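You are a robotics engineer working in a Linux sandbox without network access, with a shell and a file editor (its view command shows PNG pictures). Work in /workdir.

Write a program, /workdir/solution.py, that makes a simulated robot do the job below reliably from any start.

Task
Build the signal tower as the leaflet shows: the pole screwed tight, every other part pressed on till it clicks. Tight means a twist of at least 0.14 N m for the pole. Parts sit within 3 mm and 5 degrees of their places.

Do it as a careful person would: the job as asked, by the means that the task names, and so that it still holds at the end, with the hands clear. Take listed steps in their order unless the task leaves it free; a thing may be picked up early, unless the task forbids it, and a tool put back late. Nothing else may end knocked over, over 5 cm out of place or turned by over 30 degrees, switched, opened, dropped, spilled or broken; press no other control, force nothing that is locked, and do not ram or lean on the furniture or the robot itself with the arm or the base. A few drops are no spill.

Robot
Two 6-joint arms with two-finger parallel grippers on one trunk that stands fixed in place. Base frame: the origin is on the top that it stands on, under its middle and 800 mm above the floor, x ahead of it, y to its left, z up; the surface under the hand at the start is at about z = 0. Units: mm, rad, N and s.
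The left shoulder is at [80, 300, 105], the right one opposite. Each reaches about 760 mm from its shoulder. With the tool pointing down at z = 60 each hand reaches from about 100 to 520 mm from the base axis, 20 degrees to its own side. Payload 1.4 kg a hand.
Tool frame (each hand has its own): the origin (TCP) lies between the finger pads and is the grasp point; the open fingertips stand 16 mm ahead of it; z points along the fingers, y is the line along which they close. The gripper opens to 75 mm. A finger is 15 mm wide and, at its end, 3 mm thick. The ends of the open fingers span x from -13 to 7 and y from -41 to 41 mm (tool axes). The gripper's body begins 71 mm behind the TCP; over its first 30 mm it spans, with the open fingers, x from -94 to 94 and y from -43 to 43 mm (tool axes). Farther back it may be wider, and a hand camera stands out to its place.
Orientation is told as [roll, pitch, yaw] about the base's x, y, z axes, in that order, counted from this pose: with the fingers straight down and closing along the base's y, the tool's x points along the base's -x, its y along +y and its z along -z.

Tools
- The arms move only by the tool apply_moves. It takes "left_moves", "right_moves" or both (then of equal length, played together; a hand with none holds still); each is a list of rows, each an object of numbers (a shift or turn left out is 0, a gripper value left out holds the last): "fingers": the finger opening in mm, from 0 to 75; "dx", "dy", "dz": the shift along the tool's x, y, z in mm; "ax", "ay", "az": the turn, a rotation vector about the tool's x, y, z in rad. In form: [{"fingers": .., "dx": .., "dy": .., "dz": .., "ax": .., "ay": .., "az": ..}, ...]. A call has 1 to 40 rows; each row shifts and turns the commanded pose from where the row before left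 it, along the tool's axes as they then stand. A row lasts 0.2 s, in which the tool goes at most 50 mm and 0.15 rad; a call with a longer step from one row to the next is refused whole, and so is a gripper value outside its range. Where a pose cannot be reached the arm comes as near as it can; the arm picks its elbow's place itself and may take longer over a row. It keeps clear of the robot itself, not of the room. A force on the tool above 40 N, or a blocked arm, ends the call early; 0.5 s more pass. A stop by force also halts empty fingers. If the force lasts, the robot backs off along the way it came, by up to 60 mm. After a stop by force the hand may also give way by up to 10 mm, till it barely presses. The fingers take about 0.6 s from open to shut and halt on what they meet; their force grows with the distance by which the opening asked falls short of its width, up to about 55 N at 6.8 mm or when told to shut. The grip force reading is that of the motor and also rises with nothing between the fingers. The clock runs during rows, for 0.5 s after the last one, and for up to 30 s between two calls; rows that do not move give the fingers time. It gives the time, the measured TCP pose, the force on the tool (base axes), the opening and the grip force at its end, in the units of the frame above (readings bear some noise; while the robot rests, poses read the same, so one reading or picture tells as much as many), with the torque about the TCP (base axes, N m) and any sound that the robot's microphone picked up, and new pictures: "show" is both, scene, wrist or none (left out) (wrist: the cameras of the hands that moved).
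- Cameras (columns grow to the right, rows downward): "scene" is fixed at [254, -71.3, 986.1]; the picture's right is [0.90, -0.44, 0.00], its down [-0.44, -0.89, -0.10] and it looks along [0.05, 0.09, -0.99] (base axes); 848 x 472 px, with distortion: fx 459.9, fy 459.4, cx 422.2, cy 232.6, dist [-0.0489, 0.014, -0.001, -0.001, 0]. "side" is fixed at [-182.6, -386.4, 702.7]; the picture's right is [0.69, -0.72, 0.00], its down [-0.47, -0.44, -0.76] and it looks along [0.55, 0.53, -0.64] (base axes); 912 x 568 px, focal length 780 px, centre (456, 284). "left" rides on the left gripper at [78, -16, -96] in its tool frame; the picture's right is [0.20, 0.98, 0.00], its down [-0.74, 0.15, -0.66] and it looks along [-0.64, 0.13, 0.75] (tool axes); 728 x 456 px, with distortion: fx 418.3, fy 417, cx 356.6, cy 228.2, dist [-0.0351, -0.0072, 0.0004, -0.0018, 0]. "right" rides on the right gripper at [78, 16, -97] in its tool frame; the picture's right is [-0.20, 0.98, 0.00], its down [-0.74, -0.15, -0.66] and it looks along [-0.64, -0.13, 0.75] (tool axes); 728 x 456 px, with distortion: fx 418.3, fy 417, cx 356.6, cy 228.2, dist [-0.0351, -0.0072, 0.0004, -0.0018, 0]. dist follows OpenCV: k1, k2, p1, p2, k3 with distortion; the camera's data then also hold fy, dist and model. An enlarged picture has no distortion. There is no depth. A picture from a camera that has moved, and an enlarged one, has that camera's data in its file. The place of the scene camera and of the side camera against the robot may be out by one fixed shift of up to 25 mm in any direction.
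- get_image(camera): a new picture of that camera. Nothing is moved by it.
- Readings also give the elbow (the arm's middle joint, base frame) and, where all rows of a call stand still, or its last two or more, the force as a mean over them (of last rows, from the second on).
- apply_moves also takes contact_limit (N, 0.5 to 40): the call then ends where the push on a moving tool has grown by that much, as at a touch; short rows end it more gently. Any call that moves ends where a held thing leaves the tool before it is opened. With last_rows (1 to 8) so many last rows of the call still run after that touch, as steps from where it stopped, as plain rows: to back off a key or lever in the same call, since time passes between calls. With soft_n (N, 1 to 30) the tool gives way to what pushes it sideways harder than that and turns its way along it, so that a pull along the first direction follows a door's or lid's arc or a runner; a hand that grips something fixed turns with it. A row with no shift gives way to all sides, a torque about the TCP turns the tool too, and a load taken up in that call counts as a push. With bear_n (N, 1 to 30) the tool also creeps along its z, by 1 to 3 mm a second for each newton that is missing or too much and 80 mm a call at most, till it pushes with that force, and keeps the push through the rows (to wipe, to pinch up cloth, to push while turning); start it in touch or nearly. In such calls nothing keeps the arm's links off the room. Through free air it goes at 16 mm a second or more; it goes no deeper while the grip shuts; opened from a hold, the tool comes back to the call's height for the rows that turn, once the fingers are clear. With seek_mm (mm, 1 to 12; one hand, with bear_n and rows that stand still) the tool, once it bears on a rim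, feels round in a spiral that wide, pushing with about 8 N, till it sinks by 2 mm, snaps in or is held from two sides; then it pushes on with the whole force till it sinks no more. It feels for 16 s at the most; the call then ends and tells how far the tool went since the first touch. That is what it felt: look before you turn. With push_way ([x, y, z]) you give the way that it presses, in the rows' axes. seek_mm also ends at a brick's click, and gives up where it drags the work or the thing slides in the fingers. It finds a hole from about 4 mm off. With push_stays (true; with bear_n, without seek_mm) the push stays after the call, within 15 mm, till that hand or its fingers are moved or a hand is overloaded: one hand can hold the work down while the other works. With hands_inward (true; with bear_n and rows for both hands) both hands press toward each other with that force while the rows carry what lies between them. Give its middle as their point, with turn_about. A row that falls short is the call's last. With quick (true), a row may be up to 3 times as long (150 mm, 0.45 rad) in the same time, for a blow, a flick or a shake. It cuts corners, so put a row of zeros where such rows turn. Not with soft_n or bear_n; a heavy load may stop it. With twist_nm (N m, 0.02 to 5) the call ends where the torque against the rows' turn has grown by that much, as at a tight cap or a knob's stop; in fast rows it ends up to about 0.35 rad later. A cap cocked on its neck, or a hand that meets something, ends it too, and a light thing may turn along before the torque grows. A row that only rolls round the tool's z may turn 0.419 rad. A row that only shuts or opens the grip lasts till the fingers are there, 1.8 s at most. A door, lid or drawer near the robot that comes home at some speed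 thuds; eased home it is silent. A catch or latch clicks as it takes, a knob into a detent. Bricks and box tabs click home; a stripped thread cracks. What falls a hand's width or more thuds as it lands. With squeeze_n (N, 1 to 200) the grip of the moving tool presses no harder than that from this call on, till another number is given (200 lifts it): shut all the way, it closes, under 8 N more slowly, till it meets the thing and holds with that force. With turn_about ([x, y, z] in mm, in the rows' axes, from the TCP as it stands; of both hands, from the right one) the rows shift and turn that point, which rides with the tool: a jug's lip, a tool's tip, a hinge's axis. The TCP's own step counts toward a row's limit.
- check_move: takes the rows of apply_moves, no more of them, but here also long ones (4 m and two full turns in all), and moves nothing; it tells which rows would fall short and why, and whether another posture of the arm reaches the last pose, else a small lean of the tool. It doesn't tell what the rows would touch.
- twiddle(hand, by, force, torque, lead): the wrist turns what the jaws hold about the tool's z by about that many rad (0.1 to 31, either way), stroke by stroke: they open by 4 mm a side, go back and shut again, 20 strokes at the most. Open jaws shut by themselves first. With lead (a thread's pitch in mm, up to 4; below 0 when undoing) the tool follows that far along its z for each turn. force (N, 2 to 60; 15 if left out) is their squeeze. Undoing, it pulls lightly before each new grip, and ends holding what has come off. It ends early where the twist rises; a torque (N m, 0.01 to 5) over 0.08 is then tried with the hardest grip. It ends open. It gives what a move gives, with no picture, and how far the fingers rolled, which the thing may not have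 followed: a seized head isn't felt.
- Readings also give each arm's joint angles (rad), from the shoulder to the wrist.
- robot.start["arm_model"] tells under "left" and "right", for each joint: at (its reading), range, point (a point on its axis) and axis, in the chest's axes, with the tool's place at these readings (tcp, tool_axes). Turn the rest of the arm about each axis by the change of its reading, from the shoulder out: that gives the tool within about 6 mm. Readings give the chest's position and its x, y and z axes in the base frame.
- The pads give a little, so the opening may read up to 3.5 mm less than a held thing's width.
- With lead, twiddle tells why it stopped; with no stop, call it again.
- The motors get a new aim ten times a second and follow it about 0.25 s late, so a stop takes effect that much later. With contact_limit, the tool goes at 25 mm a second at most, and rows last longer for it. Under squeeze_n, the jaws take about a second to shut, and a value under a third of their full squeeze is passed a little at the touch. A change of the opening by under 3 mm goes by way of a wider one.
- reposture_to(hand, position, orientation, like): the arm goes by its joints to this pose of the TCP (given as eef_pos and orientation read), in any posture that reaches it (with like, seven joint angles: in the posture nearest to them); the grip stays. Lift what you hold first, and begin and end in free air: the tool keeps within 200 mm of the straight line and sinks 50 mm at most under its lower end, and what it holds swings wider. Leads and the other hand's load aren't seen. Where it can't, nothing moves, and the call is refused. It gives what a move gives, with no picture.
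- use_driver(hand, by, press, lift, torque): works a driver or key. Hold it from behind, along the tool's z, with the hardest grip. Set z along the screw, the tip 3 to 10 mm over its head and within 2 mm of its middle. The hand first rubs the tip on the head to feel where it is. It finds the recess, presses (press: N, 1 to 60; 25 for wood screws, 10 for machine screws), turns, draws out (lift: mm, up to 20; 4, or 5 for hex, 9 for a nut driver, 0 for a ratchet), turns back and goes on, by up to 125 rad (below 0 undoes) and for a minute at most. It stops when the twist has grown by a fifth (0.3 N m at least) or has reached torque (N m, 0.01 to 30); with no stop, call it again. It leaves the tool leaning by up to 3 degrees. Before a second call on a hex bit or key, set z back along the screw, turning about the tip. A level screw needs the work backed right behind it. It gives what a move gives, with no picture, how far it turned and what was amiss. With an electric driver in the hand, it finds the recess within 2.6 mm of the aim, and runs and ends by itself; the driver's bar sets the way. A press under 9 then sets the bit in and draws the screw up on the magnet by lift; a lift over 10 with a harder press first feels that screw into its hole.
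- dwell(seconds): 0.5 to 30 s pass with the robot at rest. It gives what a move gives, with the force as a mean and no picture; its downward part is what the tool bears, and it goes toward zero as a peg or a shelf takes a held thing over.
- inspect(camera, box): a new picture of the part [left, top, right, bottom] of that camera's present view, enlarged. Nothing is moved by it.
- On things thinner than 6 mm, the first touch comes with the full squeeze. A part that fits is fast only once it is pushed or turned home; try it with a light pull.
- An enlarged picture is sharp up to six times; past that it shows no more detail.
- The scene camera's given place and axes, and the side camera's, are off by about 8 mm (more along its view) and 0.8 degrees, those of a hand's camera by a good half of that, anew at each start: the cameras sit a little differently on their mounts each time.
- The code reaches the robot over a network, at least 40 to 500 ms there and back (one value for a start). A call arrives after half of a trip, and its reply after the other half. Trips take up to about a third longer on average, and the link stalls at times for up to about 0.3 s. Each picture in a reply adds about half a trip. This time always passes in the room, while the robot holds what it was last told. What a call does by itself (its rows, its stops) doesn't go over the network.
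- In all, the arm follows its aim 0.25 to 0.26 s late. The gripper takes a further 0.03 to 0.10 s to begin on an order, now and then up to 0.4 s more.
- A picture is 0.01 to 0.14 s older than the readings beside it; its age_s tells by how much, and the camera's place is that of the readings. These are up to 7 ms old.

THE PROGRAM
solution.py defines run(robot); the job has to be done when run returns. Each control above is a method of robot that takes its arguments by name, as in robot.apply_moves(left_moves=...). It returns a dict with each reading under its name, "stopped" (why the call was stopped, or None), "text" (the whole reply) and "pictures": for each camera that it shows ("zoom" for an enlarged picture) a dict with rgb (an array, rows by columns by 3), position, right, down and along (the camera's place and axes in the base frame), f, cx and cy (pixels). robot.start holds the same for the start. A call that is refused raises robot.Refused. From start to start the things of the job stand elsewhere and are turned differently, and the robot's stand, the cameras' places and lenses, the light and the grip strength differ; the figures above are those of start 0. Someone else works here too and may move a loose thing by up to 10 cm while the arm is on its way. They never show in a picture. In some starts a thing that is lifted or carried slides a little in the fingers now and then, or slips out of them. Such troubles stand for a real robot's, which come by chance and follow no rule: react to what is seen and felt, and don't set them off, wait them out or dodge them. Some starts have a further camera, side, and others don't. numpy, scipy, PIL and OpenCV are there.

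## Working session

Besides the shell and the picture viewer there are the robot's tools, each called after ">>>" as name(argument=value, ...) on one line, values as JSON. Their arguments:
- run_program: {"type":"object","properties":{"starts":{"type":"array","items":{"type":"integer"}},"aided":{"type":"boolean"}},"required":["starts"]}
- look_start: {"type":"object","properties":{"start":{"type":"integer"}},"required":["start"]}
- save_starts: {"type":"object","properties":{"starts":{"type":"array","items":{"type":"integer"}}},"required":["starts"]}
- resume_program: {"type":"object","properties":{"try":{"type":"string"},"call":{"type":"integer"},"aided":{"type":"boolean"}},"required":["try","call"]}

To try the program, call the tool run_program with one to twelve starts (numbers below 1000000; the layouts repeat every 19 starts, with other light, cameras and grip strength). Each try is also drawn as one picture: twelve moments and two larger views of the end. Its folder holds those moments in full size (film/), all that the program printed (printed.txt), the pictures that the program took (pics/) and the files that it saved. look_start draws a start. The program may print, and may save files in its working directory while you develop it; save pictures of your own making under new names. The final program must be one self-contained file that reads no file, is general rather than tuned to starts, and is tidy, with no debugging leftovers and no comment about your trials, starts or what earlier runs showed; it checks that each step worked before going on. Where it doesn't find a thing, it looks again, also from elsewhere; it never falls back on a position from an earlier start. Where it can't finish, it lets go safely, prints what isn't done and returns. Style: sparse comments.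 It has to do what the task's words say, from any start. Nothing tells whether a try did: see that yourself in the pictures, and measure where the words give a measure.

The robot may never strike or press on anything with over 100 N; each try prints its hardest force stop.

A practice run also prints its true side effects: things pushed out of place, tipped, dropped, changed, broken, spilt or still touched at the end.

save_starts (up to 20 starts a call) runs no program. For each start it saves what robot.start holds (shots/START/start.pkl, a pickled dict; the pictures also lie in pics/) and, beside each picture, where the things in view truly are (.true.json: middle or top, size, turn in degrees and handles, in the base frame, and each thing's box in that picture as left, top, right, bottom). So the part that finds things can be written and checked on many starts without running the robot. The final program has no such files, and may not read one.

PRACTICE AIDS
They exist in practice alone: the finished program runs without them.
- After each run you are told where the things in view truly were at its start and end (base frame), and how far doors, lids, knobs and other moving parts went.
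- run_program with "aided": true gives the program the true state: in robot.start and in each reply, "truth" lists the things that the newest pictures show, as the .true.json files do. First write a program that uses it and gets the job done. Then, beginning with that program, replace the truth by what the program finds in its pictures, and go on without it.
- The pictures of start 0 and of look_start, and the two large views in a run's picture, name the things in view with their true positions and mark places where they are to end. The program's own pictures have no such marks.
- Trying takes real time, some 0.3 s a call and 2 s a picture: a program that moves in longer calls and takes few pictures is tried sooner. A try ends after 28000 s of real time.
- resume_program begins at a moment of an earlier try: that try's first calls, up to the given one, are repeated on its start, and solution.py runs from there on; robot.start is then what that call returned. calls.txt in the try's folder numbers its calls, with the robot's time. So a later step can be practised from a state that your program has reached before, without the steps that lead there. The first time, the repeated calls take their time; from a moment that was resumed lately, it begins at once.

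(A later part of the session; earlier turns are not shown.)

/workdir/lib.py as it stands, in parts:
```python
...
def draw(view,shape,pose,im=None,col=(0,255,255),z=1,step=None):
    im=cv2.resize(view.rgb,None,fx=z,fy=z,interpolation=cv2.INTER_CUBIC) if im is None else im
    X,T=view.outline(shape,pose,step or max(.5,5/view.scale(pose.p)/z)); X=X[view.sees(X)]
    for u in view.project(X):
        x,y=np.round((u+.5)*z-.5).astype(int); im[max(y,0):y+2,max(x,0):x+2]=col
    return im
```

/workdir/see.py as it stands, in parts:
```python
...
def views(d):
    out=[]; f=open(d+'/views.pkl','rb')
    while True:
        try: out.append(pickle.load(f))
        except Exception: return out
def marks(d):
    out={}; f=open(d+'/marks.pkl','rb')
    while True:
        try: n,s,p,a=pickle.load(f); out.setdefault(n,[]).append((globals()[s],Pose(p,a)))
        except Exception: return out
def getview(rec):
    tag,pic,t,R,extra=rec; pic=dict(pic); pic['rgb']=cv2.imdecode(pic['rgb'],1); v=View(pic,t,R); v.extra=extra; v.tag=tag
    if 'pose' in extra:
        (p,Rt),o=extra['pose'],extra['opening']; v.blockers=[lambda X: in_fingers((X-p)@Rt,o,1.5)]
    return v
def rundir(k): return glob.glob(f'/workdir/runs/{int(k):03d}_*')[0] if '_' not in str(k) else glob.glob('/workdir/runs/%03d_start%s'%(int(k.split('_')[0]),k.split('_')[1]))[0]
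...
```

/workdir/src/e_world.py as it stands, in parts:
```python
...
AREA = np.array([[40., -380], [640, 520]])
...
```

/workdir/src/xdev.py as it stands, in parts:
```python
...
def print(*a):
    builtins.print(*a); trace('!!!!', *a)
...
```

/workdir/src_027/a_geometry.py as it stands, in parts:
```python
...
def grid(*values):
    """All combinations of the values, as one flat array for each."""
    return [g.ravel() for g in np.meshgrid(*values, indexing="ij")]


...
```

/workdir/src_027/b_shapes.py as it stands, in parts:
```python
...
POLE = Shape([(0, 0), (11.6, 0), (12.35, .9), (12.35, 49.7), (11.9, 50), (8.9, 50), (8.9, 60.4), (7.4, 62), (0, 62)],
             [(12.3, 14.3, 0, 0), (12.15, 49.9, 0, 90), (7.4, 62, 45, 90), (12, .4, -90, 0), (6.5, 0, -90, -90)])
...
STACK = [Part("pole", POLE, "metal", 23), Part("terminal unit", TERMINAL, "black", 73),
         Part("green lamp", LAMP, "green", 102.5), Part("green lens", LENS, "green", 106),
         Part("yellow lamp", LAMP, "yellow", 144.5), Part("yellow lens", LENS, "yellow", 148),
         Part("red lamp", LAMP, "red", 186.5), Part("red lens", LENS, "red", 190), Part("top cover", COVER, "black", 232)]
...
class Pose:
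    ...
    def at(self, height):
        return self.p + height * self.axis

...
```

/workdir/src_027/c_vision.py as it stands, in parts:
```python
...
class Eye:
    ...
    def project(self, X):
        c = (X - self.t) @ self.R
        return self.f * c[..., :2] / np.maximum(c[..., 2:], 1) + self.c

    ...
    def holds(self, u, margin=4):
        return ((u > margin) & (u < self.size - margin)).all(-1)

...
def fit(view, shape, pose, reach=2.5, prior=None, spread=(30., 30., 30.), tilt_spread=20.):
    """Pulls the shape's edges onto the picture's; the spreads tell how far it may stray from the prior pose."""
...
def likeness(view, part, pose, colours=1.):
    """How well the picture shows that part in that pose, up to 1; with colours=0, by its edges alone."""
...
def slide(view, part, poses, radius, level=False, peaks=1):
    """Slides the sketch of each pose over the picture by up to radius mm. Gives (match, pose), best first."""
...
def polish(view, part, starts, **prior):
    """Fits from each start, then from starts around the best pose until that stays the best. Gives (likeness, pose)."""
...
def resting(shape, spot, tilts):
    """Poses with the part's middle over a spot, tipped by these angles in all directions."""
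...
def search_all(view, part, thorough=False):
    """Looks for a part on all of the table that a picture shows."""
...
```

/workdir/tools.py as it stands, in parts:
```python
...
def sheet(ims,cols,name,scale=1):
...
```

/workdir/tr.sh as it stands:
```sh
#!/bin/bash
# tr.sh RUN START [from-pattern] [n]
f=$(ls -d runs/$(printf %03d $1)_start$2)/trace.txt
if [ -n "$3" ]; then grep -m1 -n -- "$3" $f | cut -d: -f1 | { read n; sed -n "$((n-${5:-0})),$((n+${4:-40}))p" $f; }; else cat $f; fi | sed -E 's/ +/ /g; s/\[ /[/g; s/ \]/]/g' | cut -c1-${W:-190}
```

View /workdir/v/see.png

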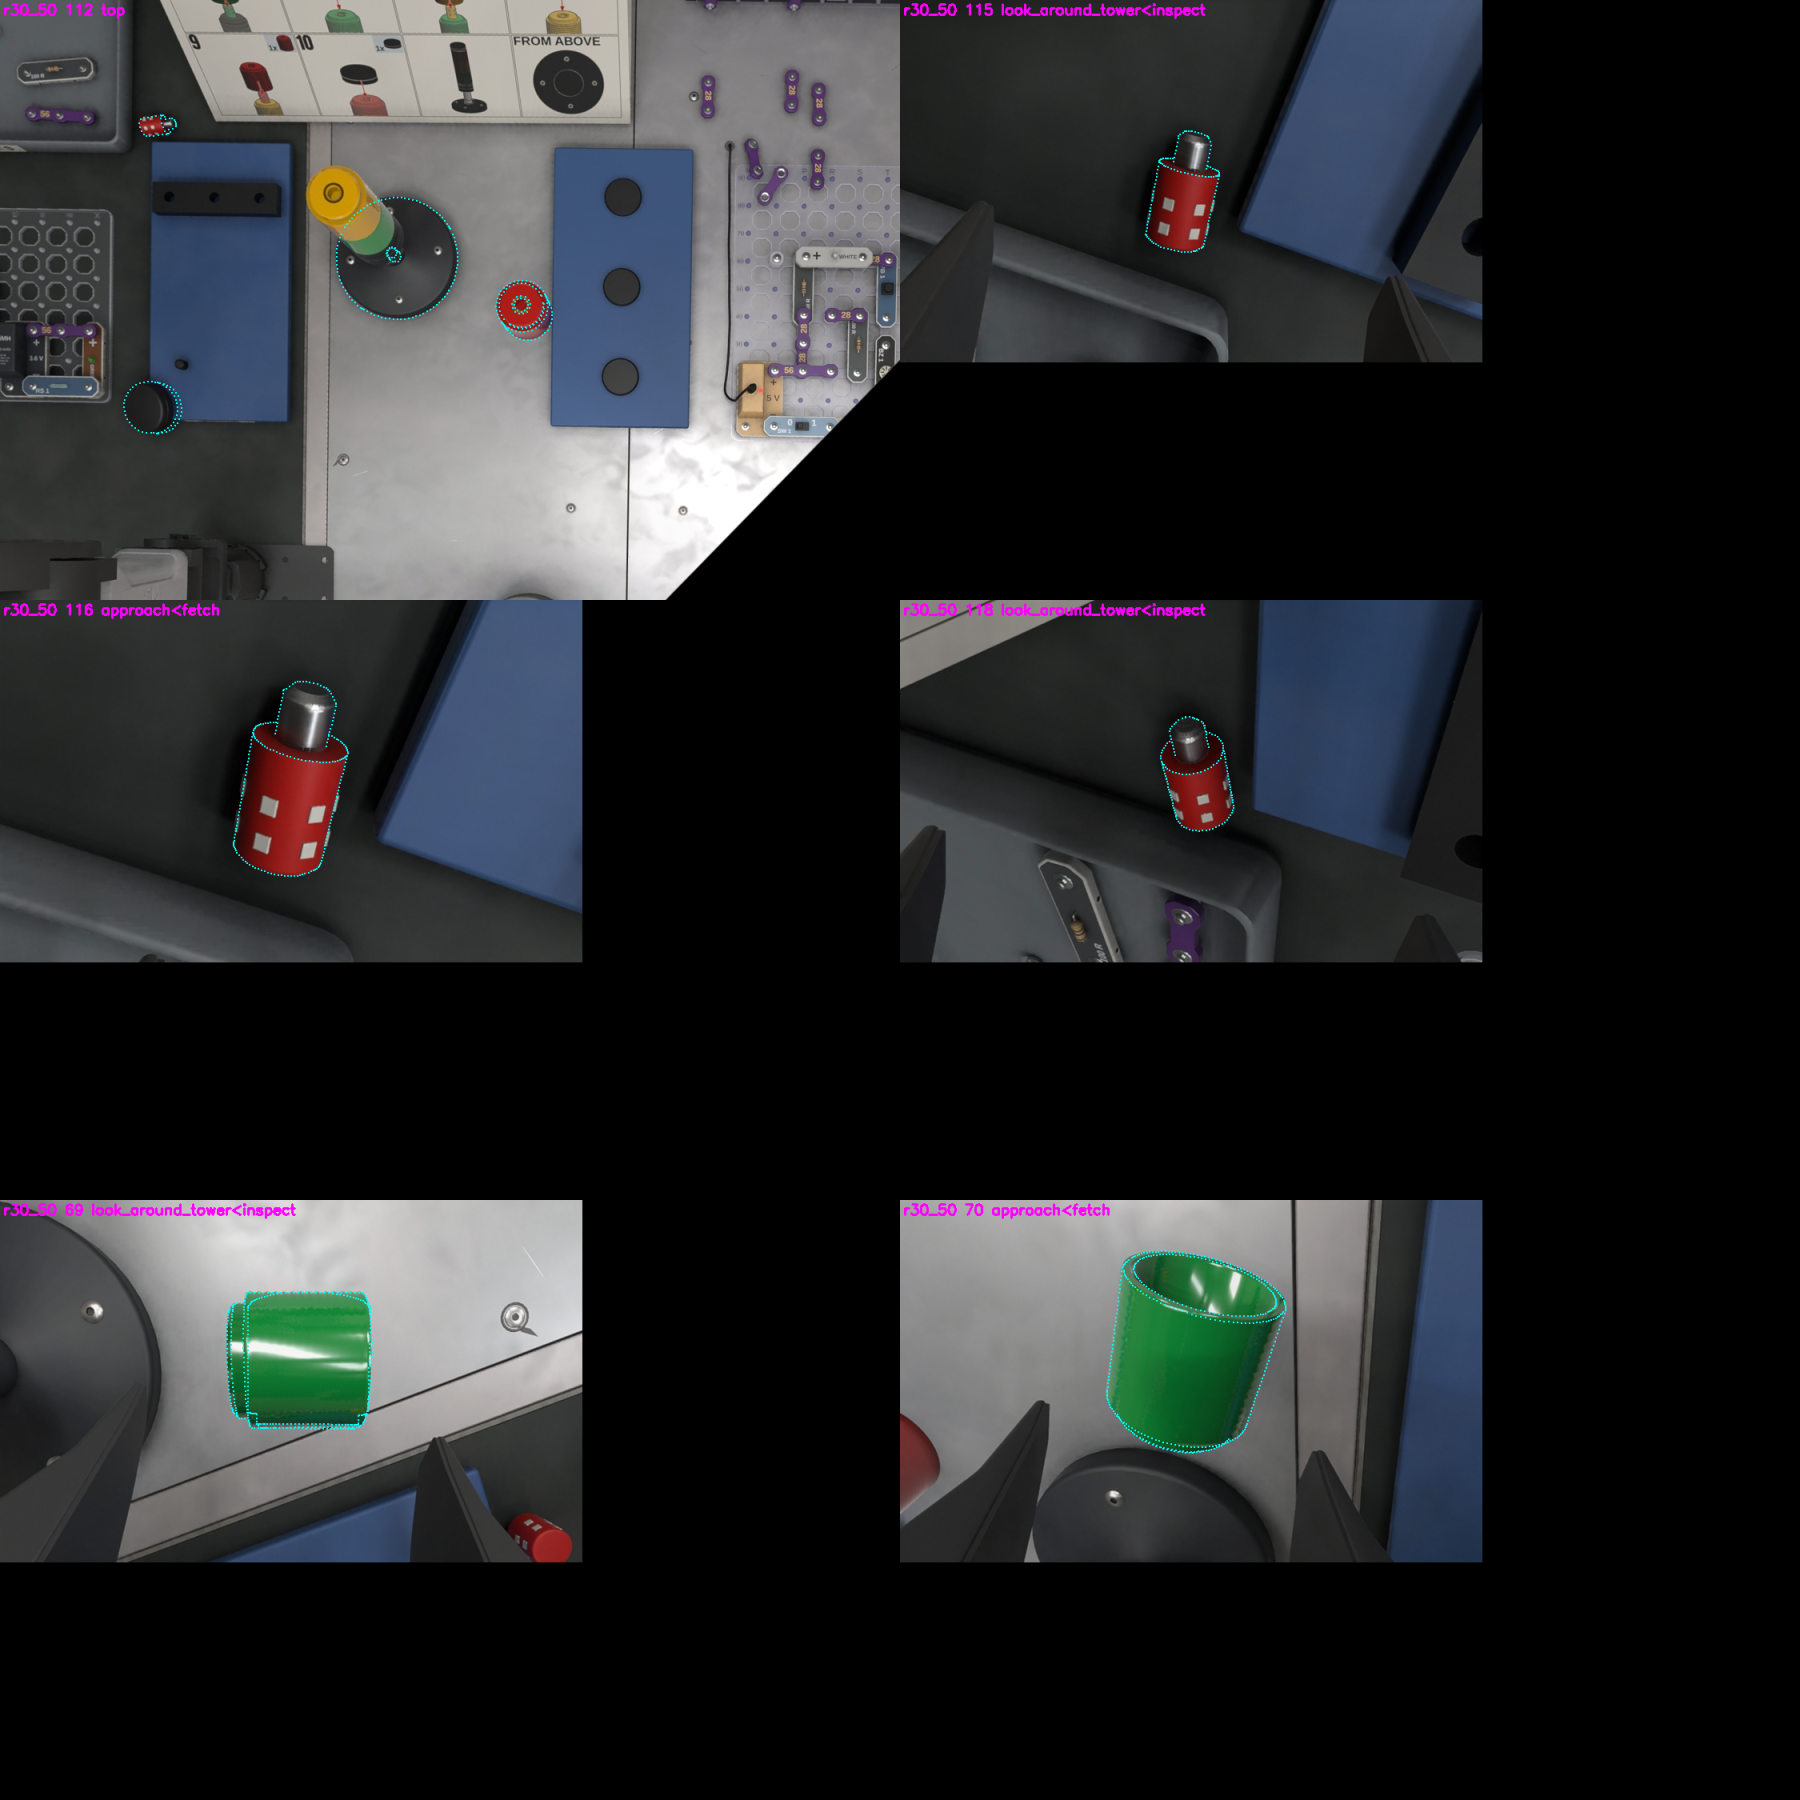

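```bash
cd /workdir; f(){ grep -n '!!!!\|inspect \|survey\|view .* search\|^     foot\|^     [a-z]* [a-z]* *[0-9]' runs/030_start$1/trace.txt | grep -v '#' | sed -E 's/ +/ /g' | cut -c1-200; }; echo 54; f 54 | grep -B6 -A2 'not in sight' | head -80; echo 50; f 50 | grep -B5 'not in sight'; 
```

```text
54
75: survey view 41 11s foot [229.6 38.2 0. ] leaflet [482. 58. 0.] gain (1.033-0.025j)
76: terminal unit 0.69 [282 305] 1 | green lamp 0.75 [397 354] 2 | green lens 0.76 [314 -92] 1 | yellow lamp 0.94 [433 298] 1 | yellow lens 0.67 [ 148 -217] 92 | red lamp 0.82 [361 231] 4 | red lens 0
78: view 42 search pole 3.0s [(0.48, 40), (0.41, 57), (0.39, 44), (0.39, 45), (0.39, 49)]
81: view 43 search pole 3.0s [(0.5, 35), (0.43, 28), (0.38, 40), (0.38, 58), (0.37, 46)]
84: view 44 search pole 4.5s [(0.39, 92), (0.38, 85), (0.34, 71), (0.34, 97), (0.31, 97)]
86: inspect pole None truth (array([449., 139., 13.]), 90)
87:!!!! putting on the pole: it is not in sight
91: survey view 45 13s foot [229.6 38.2 0. ] leaflet [482. 58. 0.] gain (1.033-0.025j)
92: terminal unit 0.69 [282 305] 1 | green lamp 0.75 [397 354] 2 | green lens 0.76 [314 -92] 1 | yellow lamp 0.94 [433 298] 1 | yellow lens 0.67 [ 148 -217] 92 | red lamp 0.82 [361 231] 4 | red lens 0
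94: view 46 search pole 3.4s [(0.55, 44), (0.52, 52), (0.49, 19), (0.46, 20), (0.41, 60)]
97: view 47 search pole 4.0s [(0.39, 66), (0.37, 67), (0.33, 83), (0.33, 69), (0.29, 69)]
99: inspect pole None truth (array([449., 139., 13.]), 90)
100:!!!! putting on the pole: it is not in sight
104: survey view 48 16s foot [229.6 38.2 0. ] leaflet [482. 58. 0.] gain (1.033-0.025j)
105: terminal unit 0.69 [282 305] 1 | green lamp 0.75 [397 354] 2 | green lens 0.76 [314 -92] 1 | yellow lamp 0.94 [433 298] 1 | yellow lens 0.67 [ 148 -217] 92 | red lamp 0.82 [361 231] 4 | red lens 
--
219: view 87 search pole 2.8s [(0.65, 42), (0.63, 44), (0.54, 41), (0.48, 39), (0.45, 40)]
221: inspect pole None truth (array([449., 139., 13.]), 90)
225: view 89 search pole 2.7s [(0.65, 36), (0.65, 33), (0.63, 32), (0.44, 40), (0.38, 40)]
228: view 90 search pole 2.9s [(0.49, 55), (0.35, 51), (0.31, 60), (0.3, 68), (0.29, 45)]
232: view 91 search pole 2.6s [(0.42, 51), (0.36, 62), (0.35, 45), (0.33, 93), (0.32, 54)]
234: inspect pole None truth (array([449., 139., 13.]), 90)
235:!!!! putting on the pole: it is not in sight
239: survey view 92 17s foot [229.6 38.2 0. ] leaflet [482. 58. 0.] gain (1.033-0.025j)
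240: terminal unit 0.69 [282 305] 1 | green lamp 0.75 [397 354] 2 | green lens 0.76 [314 -92] 1 | yellow lamp 0.94 [433 298] 1 | yellow lens 0.67 [ 148 -217] 92 | red lamp 0.82 [361 231] 4 | red lens 
242: view 93 search pole 3.2s [(0.55, 31), (0.52, 35), (0.38, 51), (0.35, 47), (0.34, 68)]
245: view 94 search pole 2.6s [(0.5, 43), (0.5, 44), (0.48, 47), (0.46, 46), (0.4, 36)]
248: view 95 search pole 3.7s [(0.48, 11), (0.46, 22), (0.45, 33), (0.44, 20), (0.44, 21)]
250: inspect pole None truth (array([449., 139., 13.]), 90)
251:!!!! putting on the pole: it is not in sight
255: survey view 96 15s foot [229.6 38.2 0. ] leaflet [482. 58. 0.] gain (1.033-0.025j)
256: terminal unit 0.69 [282 305] 1 | green lamp 0.75 [397 354] 2 | green lens 0.76 [314 -92] 1 | yellow lamp 0.94 [433 298] 1 | yellow lens 0.67 [ 148 -217] 92 | red lamp 0.82 [361 231] 4 | red lens 
258: view 97 search pole 2.6s [(0.47, 85), (0.37, 78), (0.36, 77), (0.36, 81), (0.32, 68)]
262: view 98 search pole 3.1s [(0.54, 45), (0.51, 45), (0.4, 57), (0.38, 84), (0.38, 46)]
264: inspect pole None truth (array([449., 139., 13.]), 90)
265:!!!! putting on the pole: it is not in sight
269: survey view 99 14s foot [229.6 38.2 0. ] leaflet [482. 58. 0.] gain (1.033-0.025j)
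270: terminal unit 0.69 [282 305] 1 | green lamp 0.75 [397 354] 2 | green lens 0.76 [314 -92] 1 | yellow lamp 0.94 [433 298] 1 | yellow lens 0.67 [ 148 -217] 92 | red lamp 0.82 [361 231] 4 | red lens 
50
401:!!!! putting on the green lens: it sits badly in the fingers
409: survey view 79 4s foot [391.1 140.3 0. ] leaflet [518. 94. 0.] gain (1.017+0.029j)
410: yellow lamp 0.90 [291 346] 0 | yellow lens 0.85 [325 -73] 1 | red lamp 0.74 [208 279] 3 | red lens 0.82 [337 7] 1 | top cover 0.70 [232 378] 7 | foot 0.88 [393 140] 0 | green lens 0.64 [198 61] 9
412: view 80 search green lens 4.1s [(-0.35, 42), (-0.37, 46), (-0.38, 53), (-0.45, 36), (-0.46, 45)]
414: inspect green lens None truth (array([149., -8., 25.]), 90)
415:!!!! putting on the green lens: it is not in sight
```

```bash
cd /workdir; export OMP_NUM_THREADS=1 OPENBLAS_NUM_THREADS=1; grep -n 'pole [01]\.' runs/030_start54/trace.txt | sed -E 's/.*(pole [01][^|]*).*/\1/' | head -12; grep -n '!!!!' runs/030_start54/trace.txt; python - <<'E'
from see import *
ims=[]
for k,ns in (('30_54',(41,99)),):
    d=rundir(k); V,M=views(d),marks(d)
    for n in ns:
        v=getview(V[n]); im=v.rgb.copy()
        for sh,p in M[n]:
            if sh is POLE: draw(v,sh,p,im)
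        ims.append(im[:,150:950])
sheet(ims,2,'v/see.png',.9)
E
```

```text
pole 0.73 [143 257] 92 
pole 0.73 [143 257] 92 
pole 0.73 [141 273] 92 
pole 1.9s [ 4.3 13.1  0.8] turned 2.1 edges 0.66 like 0.66
pole 1.5s [-1.  -0.6 -0.1] turned 0.9 edges 0.59 like 0.59
pole 1.0s [-6.2 -3.2 -2.5] turned 0.7 edges 0.46 like 0.46
pole 0.6s [-0.2 -0.4  0.9] turned 0.4 edges 0.39 like 0.39
pole 0.50 [201 432] 6
pole 1.3s [15.1 21.2  3.1] turned 17.7 edges 0.32 like 0.26
pole 1.3s [13.9 25.  27.5] turned 25.7 edges 0.38 like 0.38
pole 1.7s [7.4 4.6 8.5] turned 26.5 edges 0.29 like 0.27
pole 0.45 [524 436] 86
70:!!!! putting on the pole: TEST DROP at [340. 114. 218.]
87:!!!! putting on the pole: it is not in sight
100:!!!! putting on the pole: it is not in sight
235:!!!! putting on the pole: it is not in sight
251:!!!! putting on the pole: it is not in sight
265:!!!! putting on the pole: it is not in sight
585:!!!! putting on the yellow lamp: TEST DROP at [360. 137. 182.]
617:!!!! putting on the yellow lamp: it sits badly in the fingers
620:!!!! putting on the yellow lamp: it sits badly in the fingers
684:!!!! putting on the yellow lens: TEST DROP at [ 143. -212.   79.]
753:!!!! putting on the red lamp: TEST DROP at [300.  93. 228.]
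821:!!!! putting on the red lens: TEST DROP at [309.  51. 257.]
866:!!!! putting on the red lens: it stops at a wrong height
879:!!!! putting on the red lens: it stops at a wrong height
979:!!!! The tower is built.
```

View /workdir/v/see.png

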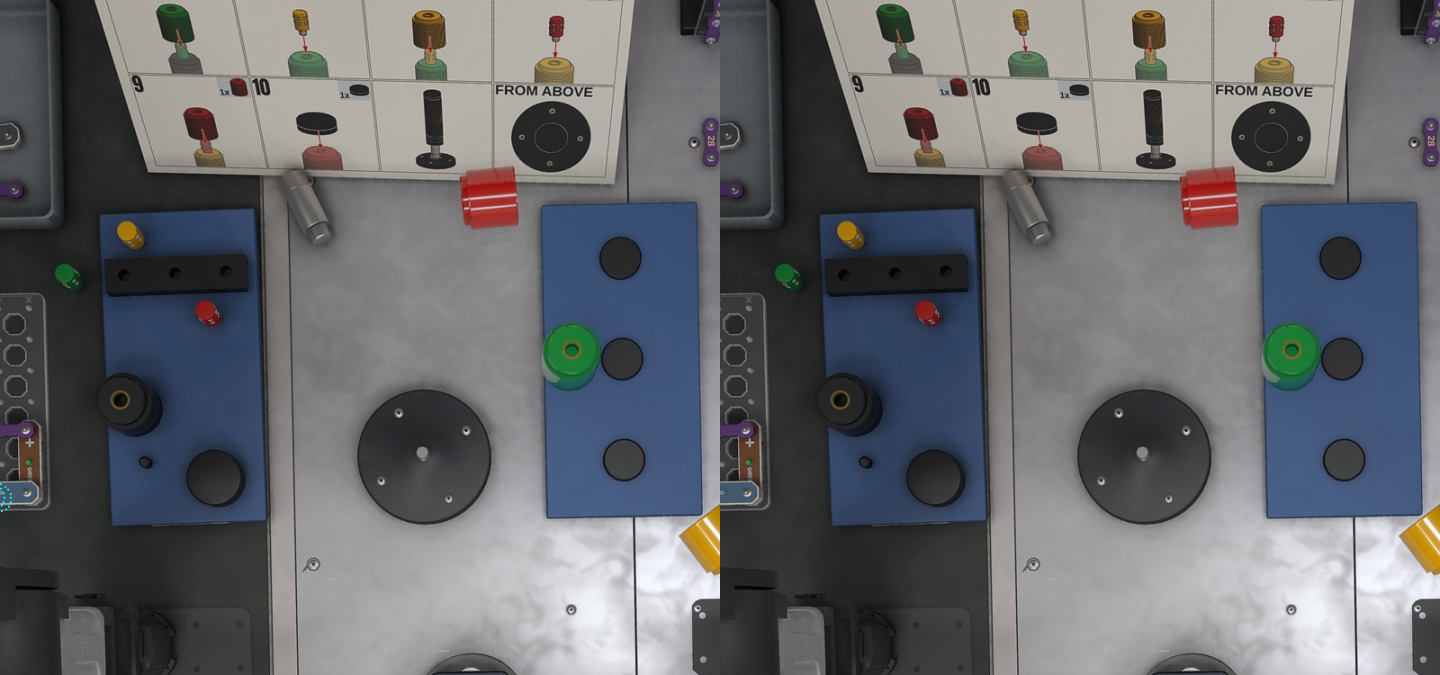

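```bash
cd /workdir; export OMP_NUM_THREADS=1 OPENBLAS_NUM_THREADS=1; sed -n 269,300p runs/030_start54/trace.txt | sed -E 's/ +/ /g' | cut -c1-160 | grep -v '#'; python - <<'E'
from see import *
d=rundir('30_54'); V=views(d); v=getview(V[41]); part=STACK[0]
r=search_all(v,part)
for s,p in r: print(round(s,2),p.at(31).round(),round(p.tilt))
print()
st=slide(v,part,resting(POLE,np.array([450.,150,6]),(0,90)),30,level=True,peaks=1)
for s,p in st[:6]:
    f=fit(v,POLE,p,spread=(10,10,6),tilt_spread=15.); print(round(s,3),p.at(31).round(),p.axis,round(likeness(v,part,p),2),round(likeness(v,part,f),2),f.at(31).round())
s,p=polish(v,part,[st[0][1]]); print(s,p)
spots=np.transpose(grid(*(np.arange(low + 75, high, 150) for low, high in AREA.T), [6]))
starts=[]
for spot in spots[v.holds(v.project(spots),-60)]: starts+=slide(v,part,resting(POLE,spot,(0,90)),77,level=True,peaks=2)
for s,p in sorted(starts,key=lambda s:-s[0]-.05*s[1].axis[2])[:40]: print(round(s,3),p.at(31).round(),round(p.tilt),end=' | ')
E
```

```text
 survey view 99 14s foot [229.6 38.2 0. ] leaflet [482. 58. 0.] gain (1.033-0.025j)
 terminal unit 0.69 [282 305] 1 | green lamp 0.75 [397 354] 2 | green lens 0.76 [314 -92] 1 | yellow lamp 0.94 [433 298] 1 | yellow lens 0.67 [ 148 -217] 92 | r
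 view 100 search pole 2.6s [(0.49, 57), (0.47, 29), (0.46, 58), (0.42, 85), (0.35, 37)]
 view 100 refind pole 1.2s [ -5.5 -36.2 -37.3] turned 20.0 edges 0.53 like 0.52
 view 101 search pole 2.5s [(0.53, 25), (0.5, 31), (0.49, 45), (0.48, 70), (0.43, 60)]
 view 101 refind pole 1.5s [ 51.4 -3.8 -43.6] turned 27.4 edges 0.54 like 0.54
 view 102 search pole 3.0s [(0.49, 21), (0.46, 33), (0.46, 22), (0.42, 34), (0.42, 17)]
 view 102 refind pole 1.2s [-14.2 6.5 -12.3] turned 37.3 edges 0.39 like 0.39
 inspect pole None truth (array([449., 139., 13.]), 90)
 view 104 search pole 3.1s [(0.37, 39), (0.3, 20), (0.29, 21), (0.29, 68), (0.27, 18)]
 view 104 refind pole 1.8s [ 5.3 26.6 21.2] turned 18.8 edges 0.26 like 0.25
 view 105 search pole 2.8s [(0.31, 21), (0.29, 20), (0.29, 25), (0.28, 31), (0.26, 71)]
 view 105 refind pole 1.1s [ 6.5 -11.9 -8.6] turned 9.5 edges 0.17 like 0.17
 inspect pole None truth (array([449., 139., 13.]), 90)
 view 107 search pole 3.9s [(0.69, 37), (0.69, 37), (0.65, 37), (0.64, 40), (0.61, 39)]
 view 107 refind pole 1.5s [ 18.4 -10.6 6.2] turned 2.5 edges 0.13 like 0.13
 view 108 search pole 3.4s [(0.67, 32), (0.64, 34), (0.39, 60), (0.35, 55), (0.29, 43)]
 view 108 refind pole 1.6s [21.7 20.9 17.1] turned 8.3 edges 0.10 like 0.09
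0.54 [194. 400.  37.] 6
0.47 [193. 475.  37.] 5
0.46 [ 223. -154.   37.] 4
0.46 [429. 115.  36.] 2
0.45 [508. 412.  18.] 86
0.45 [ 309. -154.   37.] 2
0.44 [ 88. 313.  36.] 1
0.43 [447. 124.  18.] 86
0.41 [508. 414.  18.] 89
0.4 [ 68. 287.  19.] 95
0.34 [ 181. -319.   37.] 1
0.31 [ 412. -288.   37.] 1

0.421 [446. 126.  18.] [-0.91 -0.41  0.  ] 0.43 0.41 [446. 125.  19.]
0.41 [446. 122.  18.] [-0.81 -0.59  0.  ] 0.42 0.45 [446. 123.  18.]
0.39 [444. 121.  18.] [0.91 0.41 0.  ] 0.38 0.4 [444. 122.  18.]
0.37 [428. 119.  37.] [0. 0. 1.] 0.35 0.4 [428. 118.  37.]
0.364 [447. 119.  18.] [-0.98 -0.21  0.  ] 0.38 0.37 [447. 118.  19.]
0.356 [441. 153.  18.] [-1.  0.  0.] 0.38 0.39 [441. 152.  19.]
0.5076281 Pose(p=array([486.43, 143.39,   0.72]), axis=array([-0.87, -0.44, -0.23]))
0.438 [ 181. -319.   37.] 0 | 0.42 [ 223. -155.   37.] 0 | 0.414 [ 310. -153.   37.] 0 | 0.408 [ 181. -304.   37.] 0 | 0.402 [428. 116.  37.] 0 | 0.389 [192. 476.  37.] 0 | 0.384 [192. 399.  37.] 0 | 0.432 [446. 126.  18.] 90 | 0.381 [441. 116.  37.] 0 | 0.431 [507. 412.  18.] 90 | 0.38 [ 413. -288.   37.] 0 | 0.351 [ 88. 314.  37.] 0 | 0.4 [507. 414.  18.] 90 | 0.397 [ 68. 287.  18.] 90 | 0.397 [446. 123.  18.] 90 | 0.395 [ 69. 287.  18.] 90 | 0.393 [445. 122.  18.] 90 | 0.392 [  79. -319.   18.] 90 | 0.338 [ 396. -151.   37.] 0 | 0.386 [445. 374.  18.] 90 | 0.386 [444. 385.  18.] 90 | 0.383 [197. 394.  18.] 90 | 0.382 [444. 397.  18.] 90 | 0.33 [334. 363.  37.] 0 | 0.328 [281. 361.  37.] 0 | 0.376 [509. 400.  18.] 90 | 0.325 [492. -86.  37.] 0 | 0.324 [217. 190.  37.] 0 | 0.322 [ 495. -222.   37.] 0 | 0.368 [445. 397.  18.] 90 | 0.366 [ 463. -112.   18.] 90 | 0.365 [539. 346.  18.] 90 | 0.365 [195. 394.  18.] 90 | 0.364 [447. 119.  18.] 90 | 0.363 [206. 169.  18.] 90 | 0.362 [508. 413.  18.] 90 | 0.361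 [ 462. -124.   18.] 90 | 0.36 [446. 118.  18.] 90 | 0.357 [557. 347.  18.] 90 | 0.356 [207. 165.  18.] 90 | 
```

```bash
cd /workdir; sed -n '600,621p;840,880p' runs/030_start54/trace.txt | sed -E 's/ +/ /g' | cut -c1-175 | grep -v 'make_way'; echo; ./tr.sh 30 49 'came off again' 0 22 | cut -c1-175
```

```text
 #758 2117s l inspect<locate [344.2 131.1 122.5] lag [ 2 7 -4 4 -10 5] F [-1.7, -1.0, -1.2] Mz -0.03 op 74.6 0.1 
 view 153 search yellow lamp 2.1s [(0.74, 83), (0.71, 90), (0.63, 89), (0.61, 89), (0.48, 21)]
 view 153 refind yellow lamp 0.6s [ 1.4 4.5 -9.6] turned 4.3 edges 0.72 like 0.72
 inspect yellow lamp (array([331.4, 113.1, 3.9]), 83, array([ 1.3, 3.7, -11.3])) truth (array([332., 112., 9.]), 90)
 plan yellow lamp 6.4s left slant -90.0 [26. 0. 11.5] q [ -40. 16. 111. 56. -7. -104.] pick [14.] mount [5.9] None
 #762 2137s l approach<fetch [332.2 111.3 76.4] lag [ -5 2 19 -13 4 -6] F [0.9, 0.0, 1.2] Mz 0.02 op 31.6 0.0 
 view 154 refind yellow lamp 0.8s [ 1.9 -3.5 2.5] turned 1.4 edges 0.70 like 0.67
 #766 2141s l pick<fetch [326. 106.6 40.8] lag [-3 8 3 -4 7 4] F [1.2, 0.4, -0.5] Mz 0.0 op 31.6 0.0 
 #767 2142s l pick<fetch [327. 107.7 43.7] lag [ 3 -8 -11 2 3 -6] F [0.3, -0.5, -1.0] Mz 0.0 op 31.6 0.0 
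 #768 2144s l pick<fetch [323.9 104.5 17.4] lag [ -2 7 10 -10 -2 3] F [0.1, 0.3, 0.4] Mz -0.03 op 31.6 0.1 
 #769 2146s l pick<fetch [326. 105. 18.] lag [ 4 -10 -11 -1 1 -6] F [-0.4, -0.8, -1.6] Mz -0.01 op 31.6 0.0 
 #770 2147s l pick<fetch [327.7 103.8 19.7] lag [ 3 -10 -4 -3 1 -5] F [-0.7, 0.2, -0.4] Mz 0.05 op 15.7 53.8 
 #771 2149s l pick<fetch [327.8 103.7 19.8] lag [ 3 -11 -3 -3 1 -6] F [0.0, 0.9, -0.2] Mz 0.04 op 15.7 53.9 
 #773 2151s l back_off<pick [327.9 103.9 59.1] lag [ -1 -10 -15 12 0 2] F [-1.0, -0.3, -0.7] Mz 0.01 op 15.7 54.0 
 view 155 refind yellow lamp 0.3s [ 2.7 -0.2 -4.4] turned 5.0 edges 0.88 like 0.76
 view 155 hold [ 2.7 1.9 -3.1] slant -89.9 -> -94.9 y -0.2 edges 0.87
!!!! putting on the yellow lamp: it sits badly in the fingers
 #775 2154s l recover<persist [327.9 103.5 59.4] lag [ 0 -11 -12 10 0 1] F [0.3, -0.5, -0.2] Mz 0.01 op 15.7 54.0 
 #777 2156s l back_off<recover [327.4 104.6 100.1] lag [ -1 -7 -12 5 0 1] F [-0.5, -1.0, -0.3] Mz 0.01 op 15.7 54.4 
!!!! putting on the yellow lamp: it sits badly in the fingers
 #778 2158s l recover<persist [327.6 104.7 100.2] lag [ -2 -6 -14 7 0 2] F [0.1, -0.9, -0.5] Mz 0.02 op 15.7 53.8 
 #1047 2830s l inspect<locate [473.9 56.8 124.7] lag [-2 12 -9 0 -5 -7] F [-2.5, 0.8, -0.9] Mz 0.01 op 74.9 0.0 
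 view 199 search red lens 4.7s [(0.53, 49), (0.49, 46), (0.43, 58), (0.4, 67), (0.34, 103)]
 view 199 refind red lens 4.4s [-2.1 -3.3 -1.3] turned 7.6 edges 0.50 like 0.50
 inspect red lens (array([456.8, -8.1, 32.5]), 47, array([-5.3, -1.5, 0.4])) truth (array([458., -7., 30.]), 135)
 plan red lens 1.4s right slant -40.0 [14.8 0. 22.6] q [ 40. 23. 104. 22. 8. 99.] pick [0.5] mount [0.2] None
 #1053 2878s r approach<fetch [438.4 -42.5 82.3] lag [ 12 17 -21 -5 2 0] F [-0.9, -1.6, 0.0] Mz -0.04 op 63.9 0.1 
 view 200 refind red lens 1.2s [-1.3 2. -0.8] turned 0.8 edges 0.47 like 0.47
 view 200 refind red lens 2.0s [-1. 3.1 -1. ] turned 2.2 edges 0.45 like 0.45
 #1057 2884s r pick<fetch [447.6 -17.8 58.4] lag [ 2 13 -13 -6 5 -5] F [-0.9, -1.0, 0.1] Mz -0.02 op 63.9 0.0 
 #1058 2886s r pick<fetch [455. -8.4 36.4] lag [ 5 12 -13 -8 -6 -3] F [-1.2, -0.5, 0.5] Mz 0.02 op 63.9 0.0 
 #1059 2888s r pick<fetch [455.2 -8.1 36.4] lag [ 5 12 -14 -5 -6 -3] F [-1.4, -0.8, -0.7] Mz -0.02 op 49.6 53.8 
 #1060 2890s r pick<fetch [455.2 -8. 36.5] lag [ 4 12 -14 -5 -6 -2] F [-1.0, -0.5, -0.1] Mz 0.01 op 49.6 54.1 
 #1062 2892s r back_off<pick [456. -8.9 73.2] lag [ 4 -20 -6 2 -3 -2] F [0.0, -0.2, -0.9] Mz 0.02 op 49.6 54.6 
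 view 201 refind red lens 0.9s [-0.1 -0.2 -2.6] turned 0.6 edges 0.47 like 0.44
 view 201 hold [ 0.1 -0.9 -2.8] slant -40.0 -> -39.4 y -0.1 edges 0.47
 #1064 2898s r sight_tower<mount [217.1 3.9 260.8] lag [ 10 10 -12 -9 -12 -10] F [0.4, -0.8, -0.5] Mz 0.01 op 49.6 53.7 
 view 202 refind red lens 0.9s [ 0.1 -0.1 -0.3] turned 0.3 edges 0.39 like 0.37
 view 202 hold [0. 0.1 0. ] slant -39.4 -> -39.4 y -0.0 edges 0.42
 view 203 refind yellow lens 1.3s [2.6 2.5 1.4] turned 0.2 edges 0.79 like 0.50
 #1068 2906s r mount<add [232.7 35.6 254.2] lag [ 3 12 -18 -9 -6 -5] F [0.2, -2.0, -0.8] Mz 0.01 op 49.6 53.8 
 target [231.9 37.1 216.1] entry 6.0
 #1069 2908s r feel_home<feel_home [231.6 37.1 250.3] lag [ 4 35 27 10 0 1] F [-0.1, -2.7, 7.8] Mz 0.01 op 49.6 54.3 
 #1070 2911s r feel_home<feel_home [233.6 39.3 250.2] lag [ 2 57 53 7 -3 3] F [-2.4, -3.8, 11.3] Mz 0.01 op 49.6 54.3 
 #1071 2913s r feel_home<feel_home [233.7 39.5 248.8] lag [ 1 74 58 70 -3 2] F [-1.8, -3.8, 14.6] Mz 0.02 op 49.6 54.7 
 HOME red lens right calls 3 latched False off [ 3. -0.6 32.7] slant -39.4 q [65. -4. 88. 51. 0. 0.]
!!!! putting on the red lens: it stops at a wrong height
 #1072 2914s r recover<persist [233.8 39.8 248.8] lag [ 1 74 56 73 -3 2] F [-1.2, -5.1, 13.7] Mz 0.02 op 49.6 53.7 
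 #1074 2916s r back_off<recover [233.9 39.1 287.5] lag [ 0 6 -9 1 3 -3] F [-1.5, -0.7, -1.4] Mz 0.0 op 49.6 54.0 
 #1075 2918s r sight_tower<mount [218.5 10.1 261.8] lag [ -3 -7 10 -18 1 2] F [0.2, 0.4, 1.5] Mz -0.01 op 49.6 54.2 
 view 204 refind red lens 0.8s [ 0.3 -0.1 -0.5] turned 0.2 edges 0.37 like 0.36
 view 204 hold [0. 0. 0.] slant -39.4 -> -39.4 y 0.0 edges 0.41
 view 205 refind yellow lens 0.9s [ 0.3 -0.3 1.8] turned 0.2 edges 0.80 like 0.48
 #1079 2925s r mount<add [232.2 36.4 254.7] lag [ 2 -2 4 -28 -2 3] F [-0.1, -1.6, -1.7] Mz -0.01 op 49.6 53.9 
 target [232.3 36.8 216.2] entry 6.0
 #1080 2927s r feel_home<feel_home [232.2 37.7 250.3] lag [ 2 28 36 5 -6 -1] F [-0.4, -2.0, 6.6] Mz 0.0 op 49.6 53.6 
 #1081 2930s r feel_home<feel_home [232.3 37.9 249.7] lag [-2 64 44 9 -4 3] F [-2.3, -6.2, 11.2] Mz 0.0 op 49.6 54.0 
 #1082 2931s r feel_home<feel_home [231.6 38.4 248.7] lag [ 0 76 54 75 -5 0] F [-1.3, -4.1, 15.1] Mz 0.05 op 49.6 53.8 
 HOME red lens right calls 3 latched False off [ 1.2 1.3 32.4] slant -39.4 q [65. -4. 89. 50. 0. 0.]
!!!! putting on the red lens: it stops at a wrong height
 #1083 2933s r recover<persist [231.7 38.7 248.8] lag [ 0 77 53 77 -5 1] F [-2.2, -4.7, 14.1] Mz 0.03 op 49.6 54.1 

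 #328 593s l pick<fetch [366. 304.2 36.8] lag [1 6 9 -9 2 -5] F [-0.4, 0.7, 0.3] Mz -0.02 op 15.4 59.8 
 #329 595s l pick<fetch [366. 304.2 36.8] lag [1 6 9 -9 2 -5] F [-0.8, -0.3, 1.6] Mz 0.0 op 15.4 60.3 
 #331 597s l back_off<pick [365.6 303.8 76.1] lag [1 -11 -13 9 0 0] F [-0.7, -0.4, -1.5] Mz 0.0 op 15.4 59.5 
 view 53 refind green lamp 0.3s [1. -0.2 -1.9] turned 1.6 edges 0.79 like 0.74
 view 53 hold [0.6 -0.6 -1.7] slant -19.6 -> -21.2 y -0.2 edges 0.79
 #333 601s l sight_tower<mount [325.6 33.4 156.] lag [-2 -9 11 -7 -5 -4] F [1.4, 0.2, 1.0] Mz 0.02 op 15.4 59.8 
 view 54 refind green lamp 0.3s [0.3 -0.3 -0.1] turned 0.5 edges 0.74 like 0.62
 view 54 hold [0.1 -0.1 -0.1] slant -21.2 -> -21.7 y -0.3 edges 0.75
 view 55 refind terminal unit 0.9s [0. 2.4 2.5] turned 0.1 edges 0.85 like 0.77
 #337 606s l mount<add [323.3 36.7 147.2] lag [3 -10 4 -7 -4 -5] F [0.5, -0.8, 0.7] Mz 0.02 op 15.4 59.8 
 target [324. 35.6 129.] entry 8.5
 #338 607s l feel_home<feel_home [323.7 35.2 140.6] lag [-1 -12 13 -10 3 3] F [0.4, 0.1, 0.2] Mz -0.06 op 15.4 59.8 
 #339 608s l feel_home<feel_home [324.8 35.5 130.4] lag [3 -8 15 -9 -6 -2] F [0.2, -1.7, 1.8] Mz 0.0 op 15.4 59.5 
 #340 610s l feel_home<feel_home [324.7 35.8 129.6] lag [0 25 17 26 0 0] F [0.1, -1.3, 4.9] Mz 0.03 op 15.4 59.7 
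 #341 611s l feel_home<feel_home [323.7 35.6 129.] lag [4 42 30 46 -2 -2] F [0.4, -0.9, 8.3] Mz 0.01 op 15.4 60.2 
 #342 613s l feel_home<feel_home [323.3 35.5 128.2] lag [2 56 47 67 -1 2] F [0.5, -0.3, 12.3] Mz 0.02 op 15.4 60.0 
 #343 614s l feel_home<feel_home [323. 36.7 127.2] lag [-1 75 67 87 0 5] F [0.5, 0.8, 16.8] Mz 0.0 op 15.4 60.2 ['heard: snap']
 HOME green lamp left calls 6 latched True off [-1.5 0. -1.8] slant -21.7 q [-44. 10. 93. 56. -0. -1.]
 #344 615s l mount<add [323.8 34.4 130.3] lag [2 4 4 5 1 -2] F [-1.2, 0.8, 4.6] Mz -0.04 op 15.4 59.7 ['heard: pop']
 #345 617s l let_go<mount [324.1 34.6 130.5] lag [2 4 6 4 -1 -2] F [0.7, -0.1, 1.4] Mz 0.02 op 31.6 0.0 
 #347 619s l back_off<let_go [309. 50.9 179.1] lag [-1 -4 -28 17 0 -1] F [-0.2, -0.2, -0.6] Mz -0.02 op 31.6 0.1 
 view 56 refind green lamp 0.3s [-0. 0. 3.5] turned 0.4 edges 0.77 like 0.62
!!!! putting on the green lamp: it came off again
```

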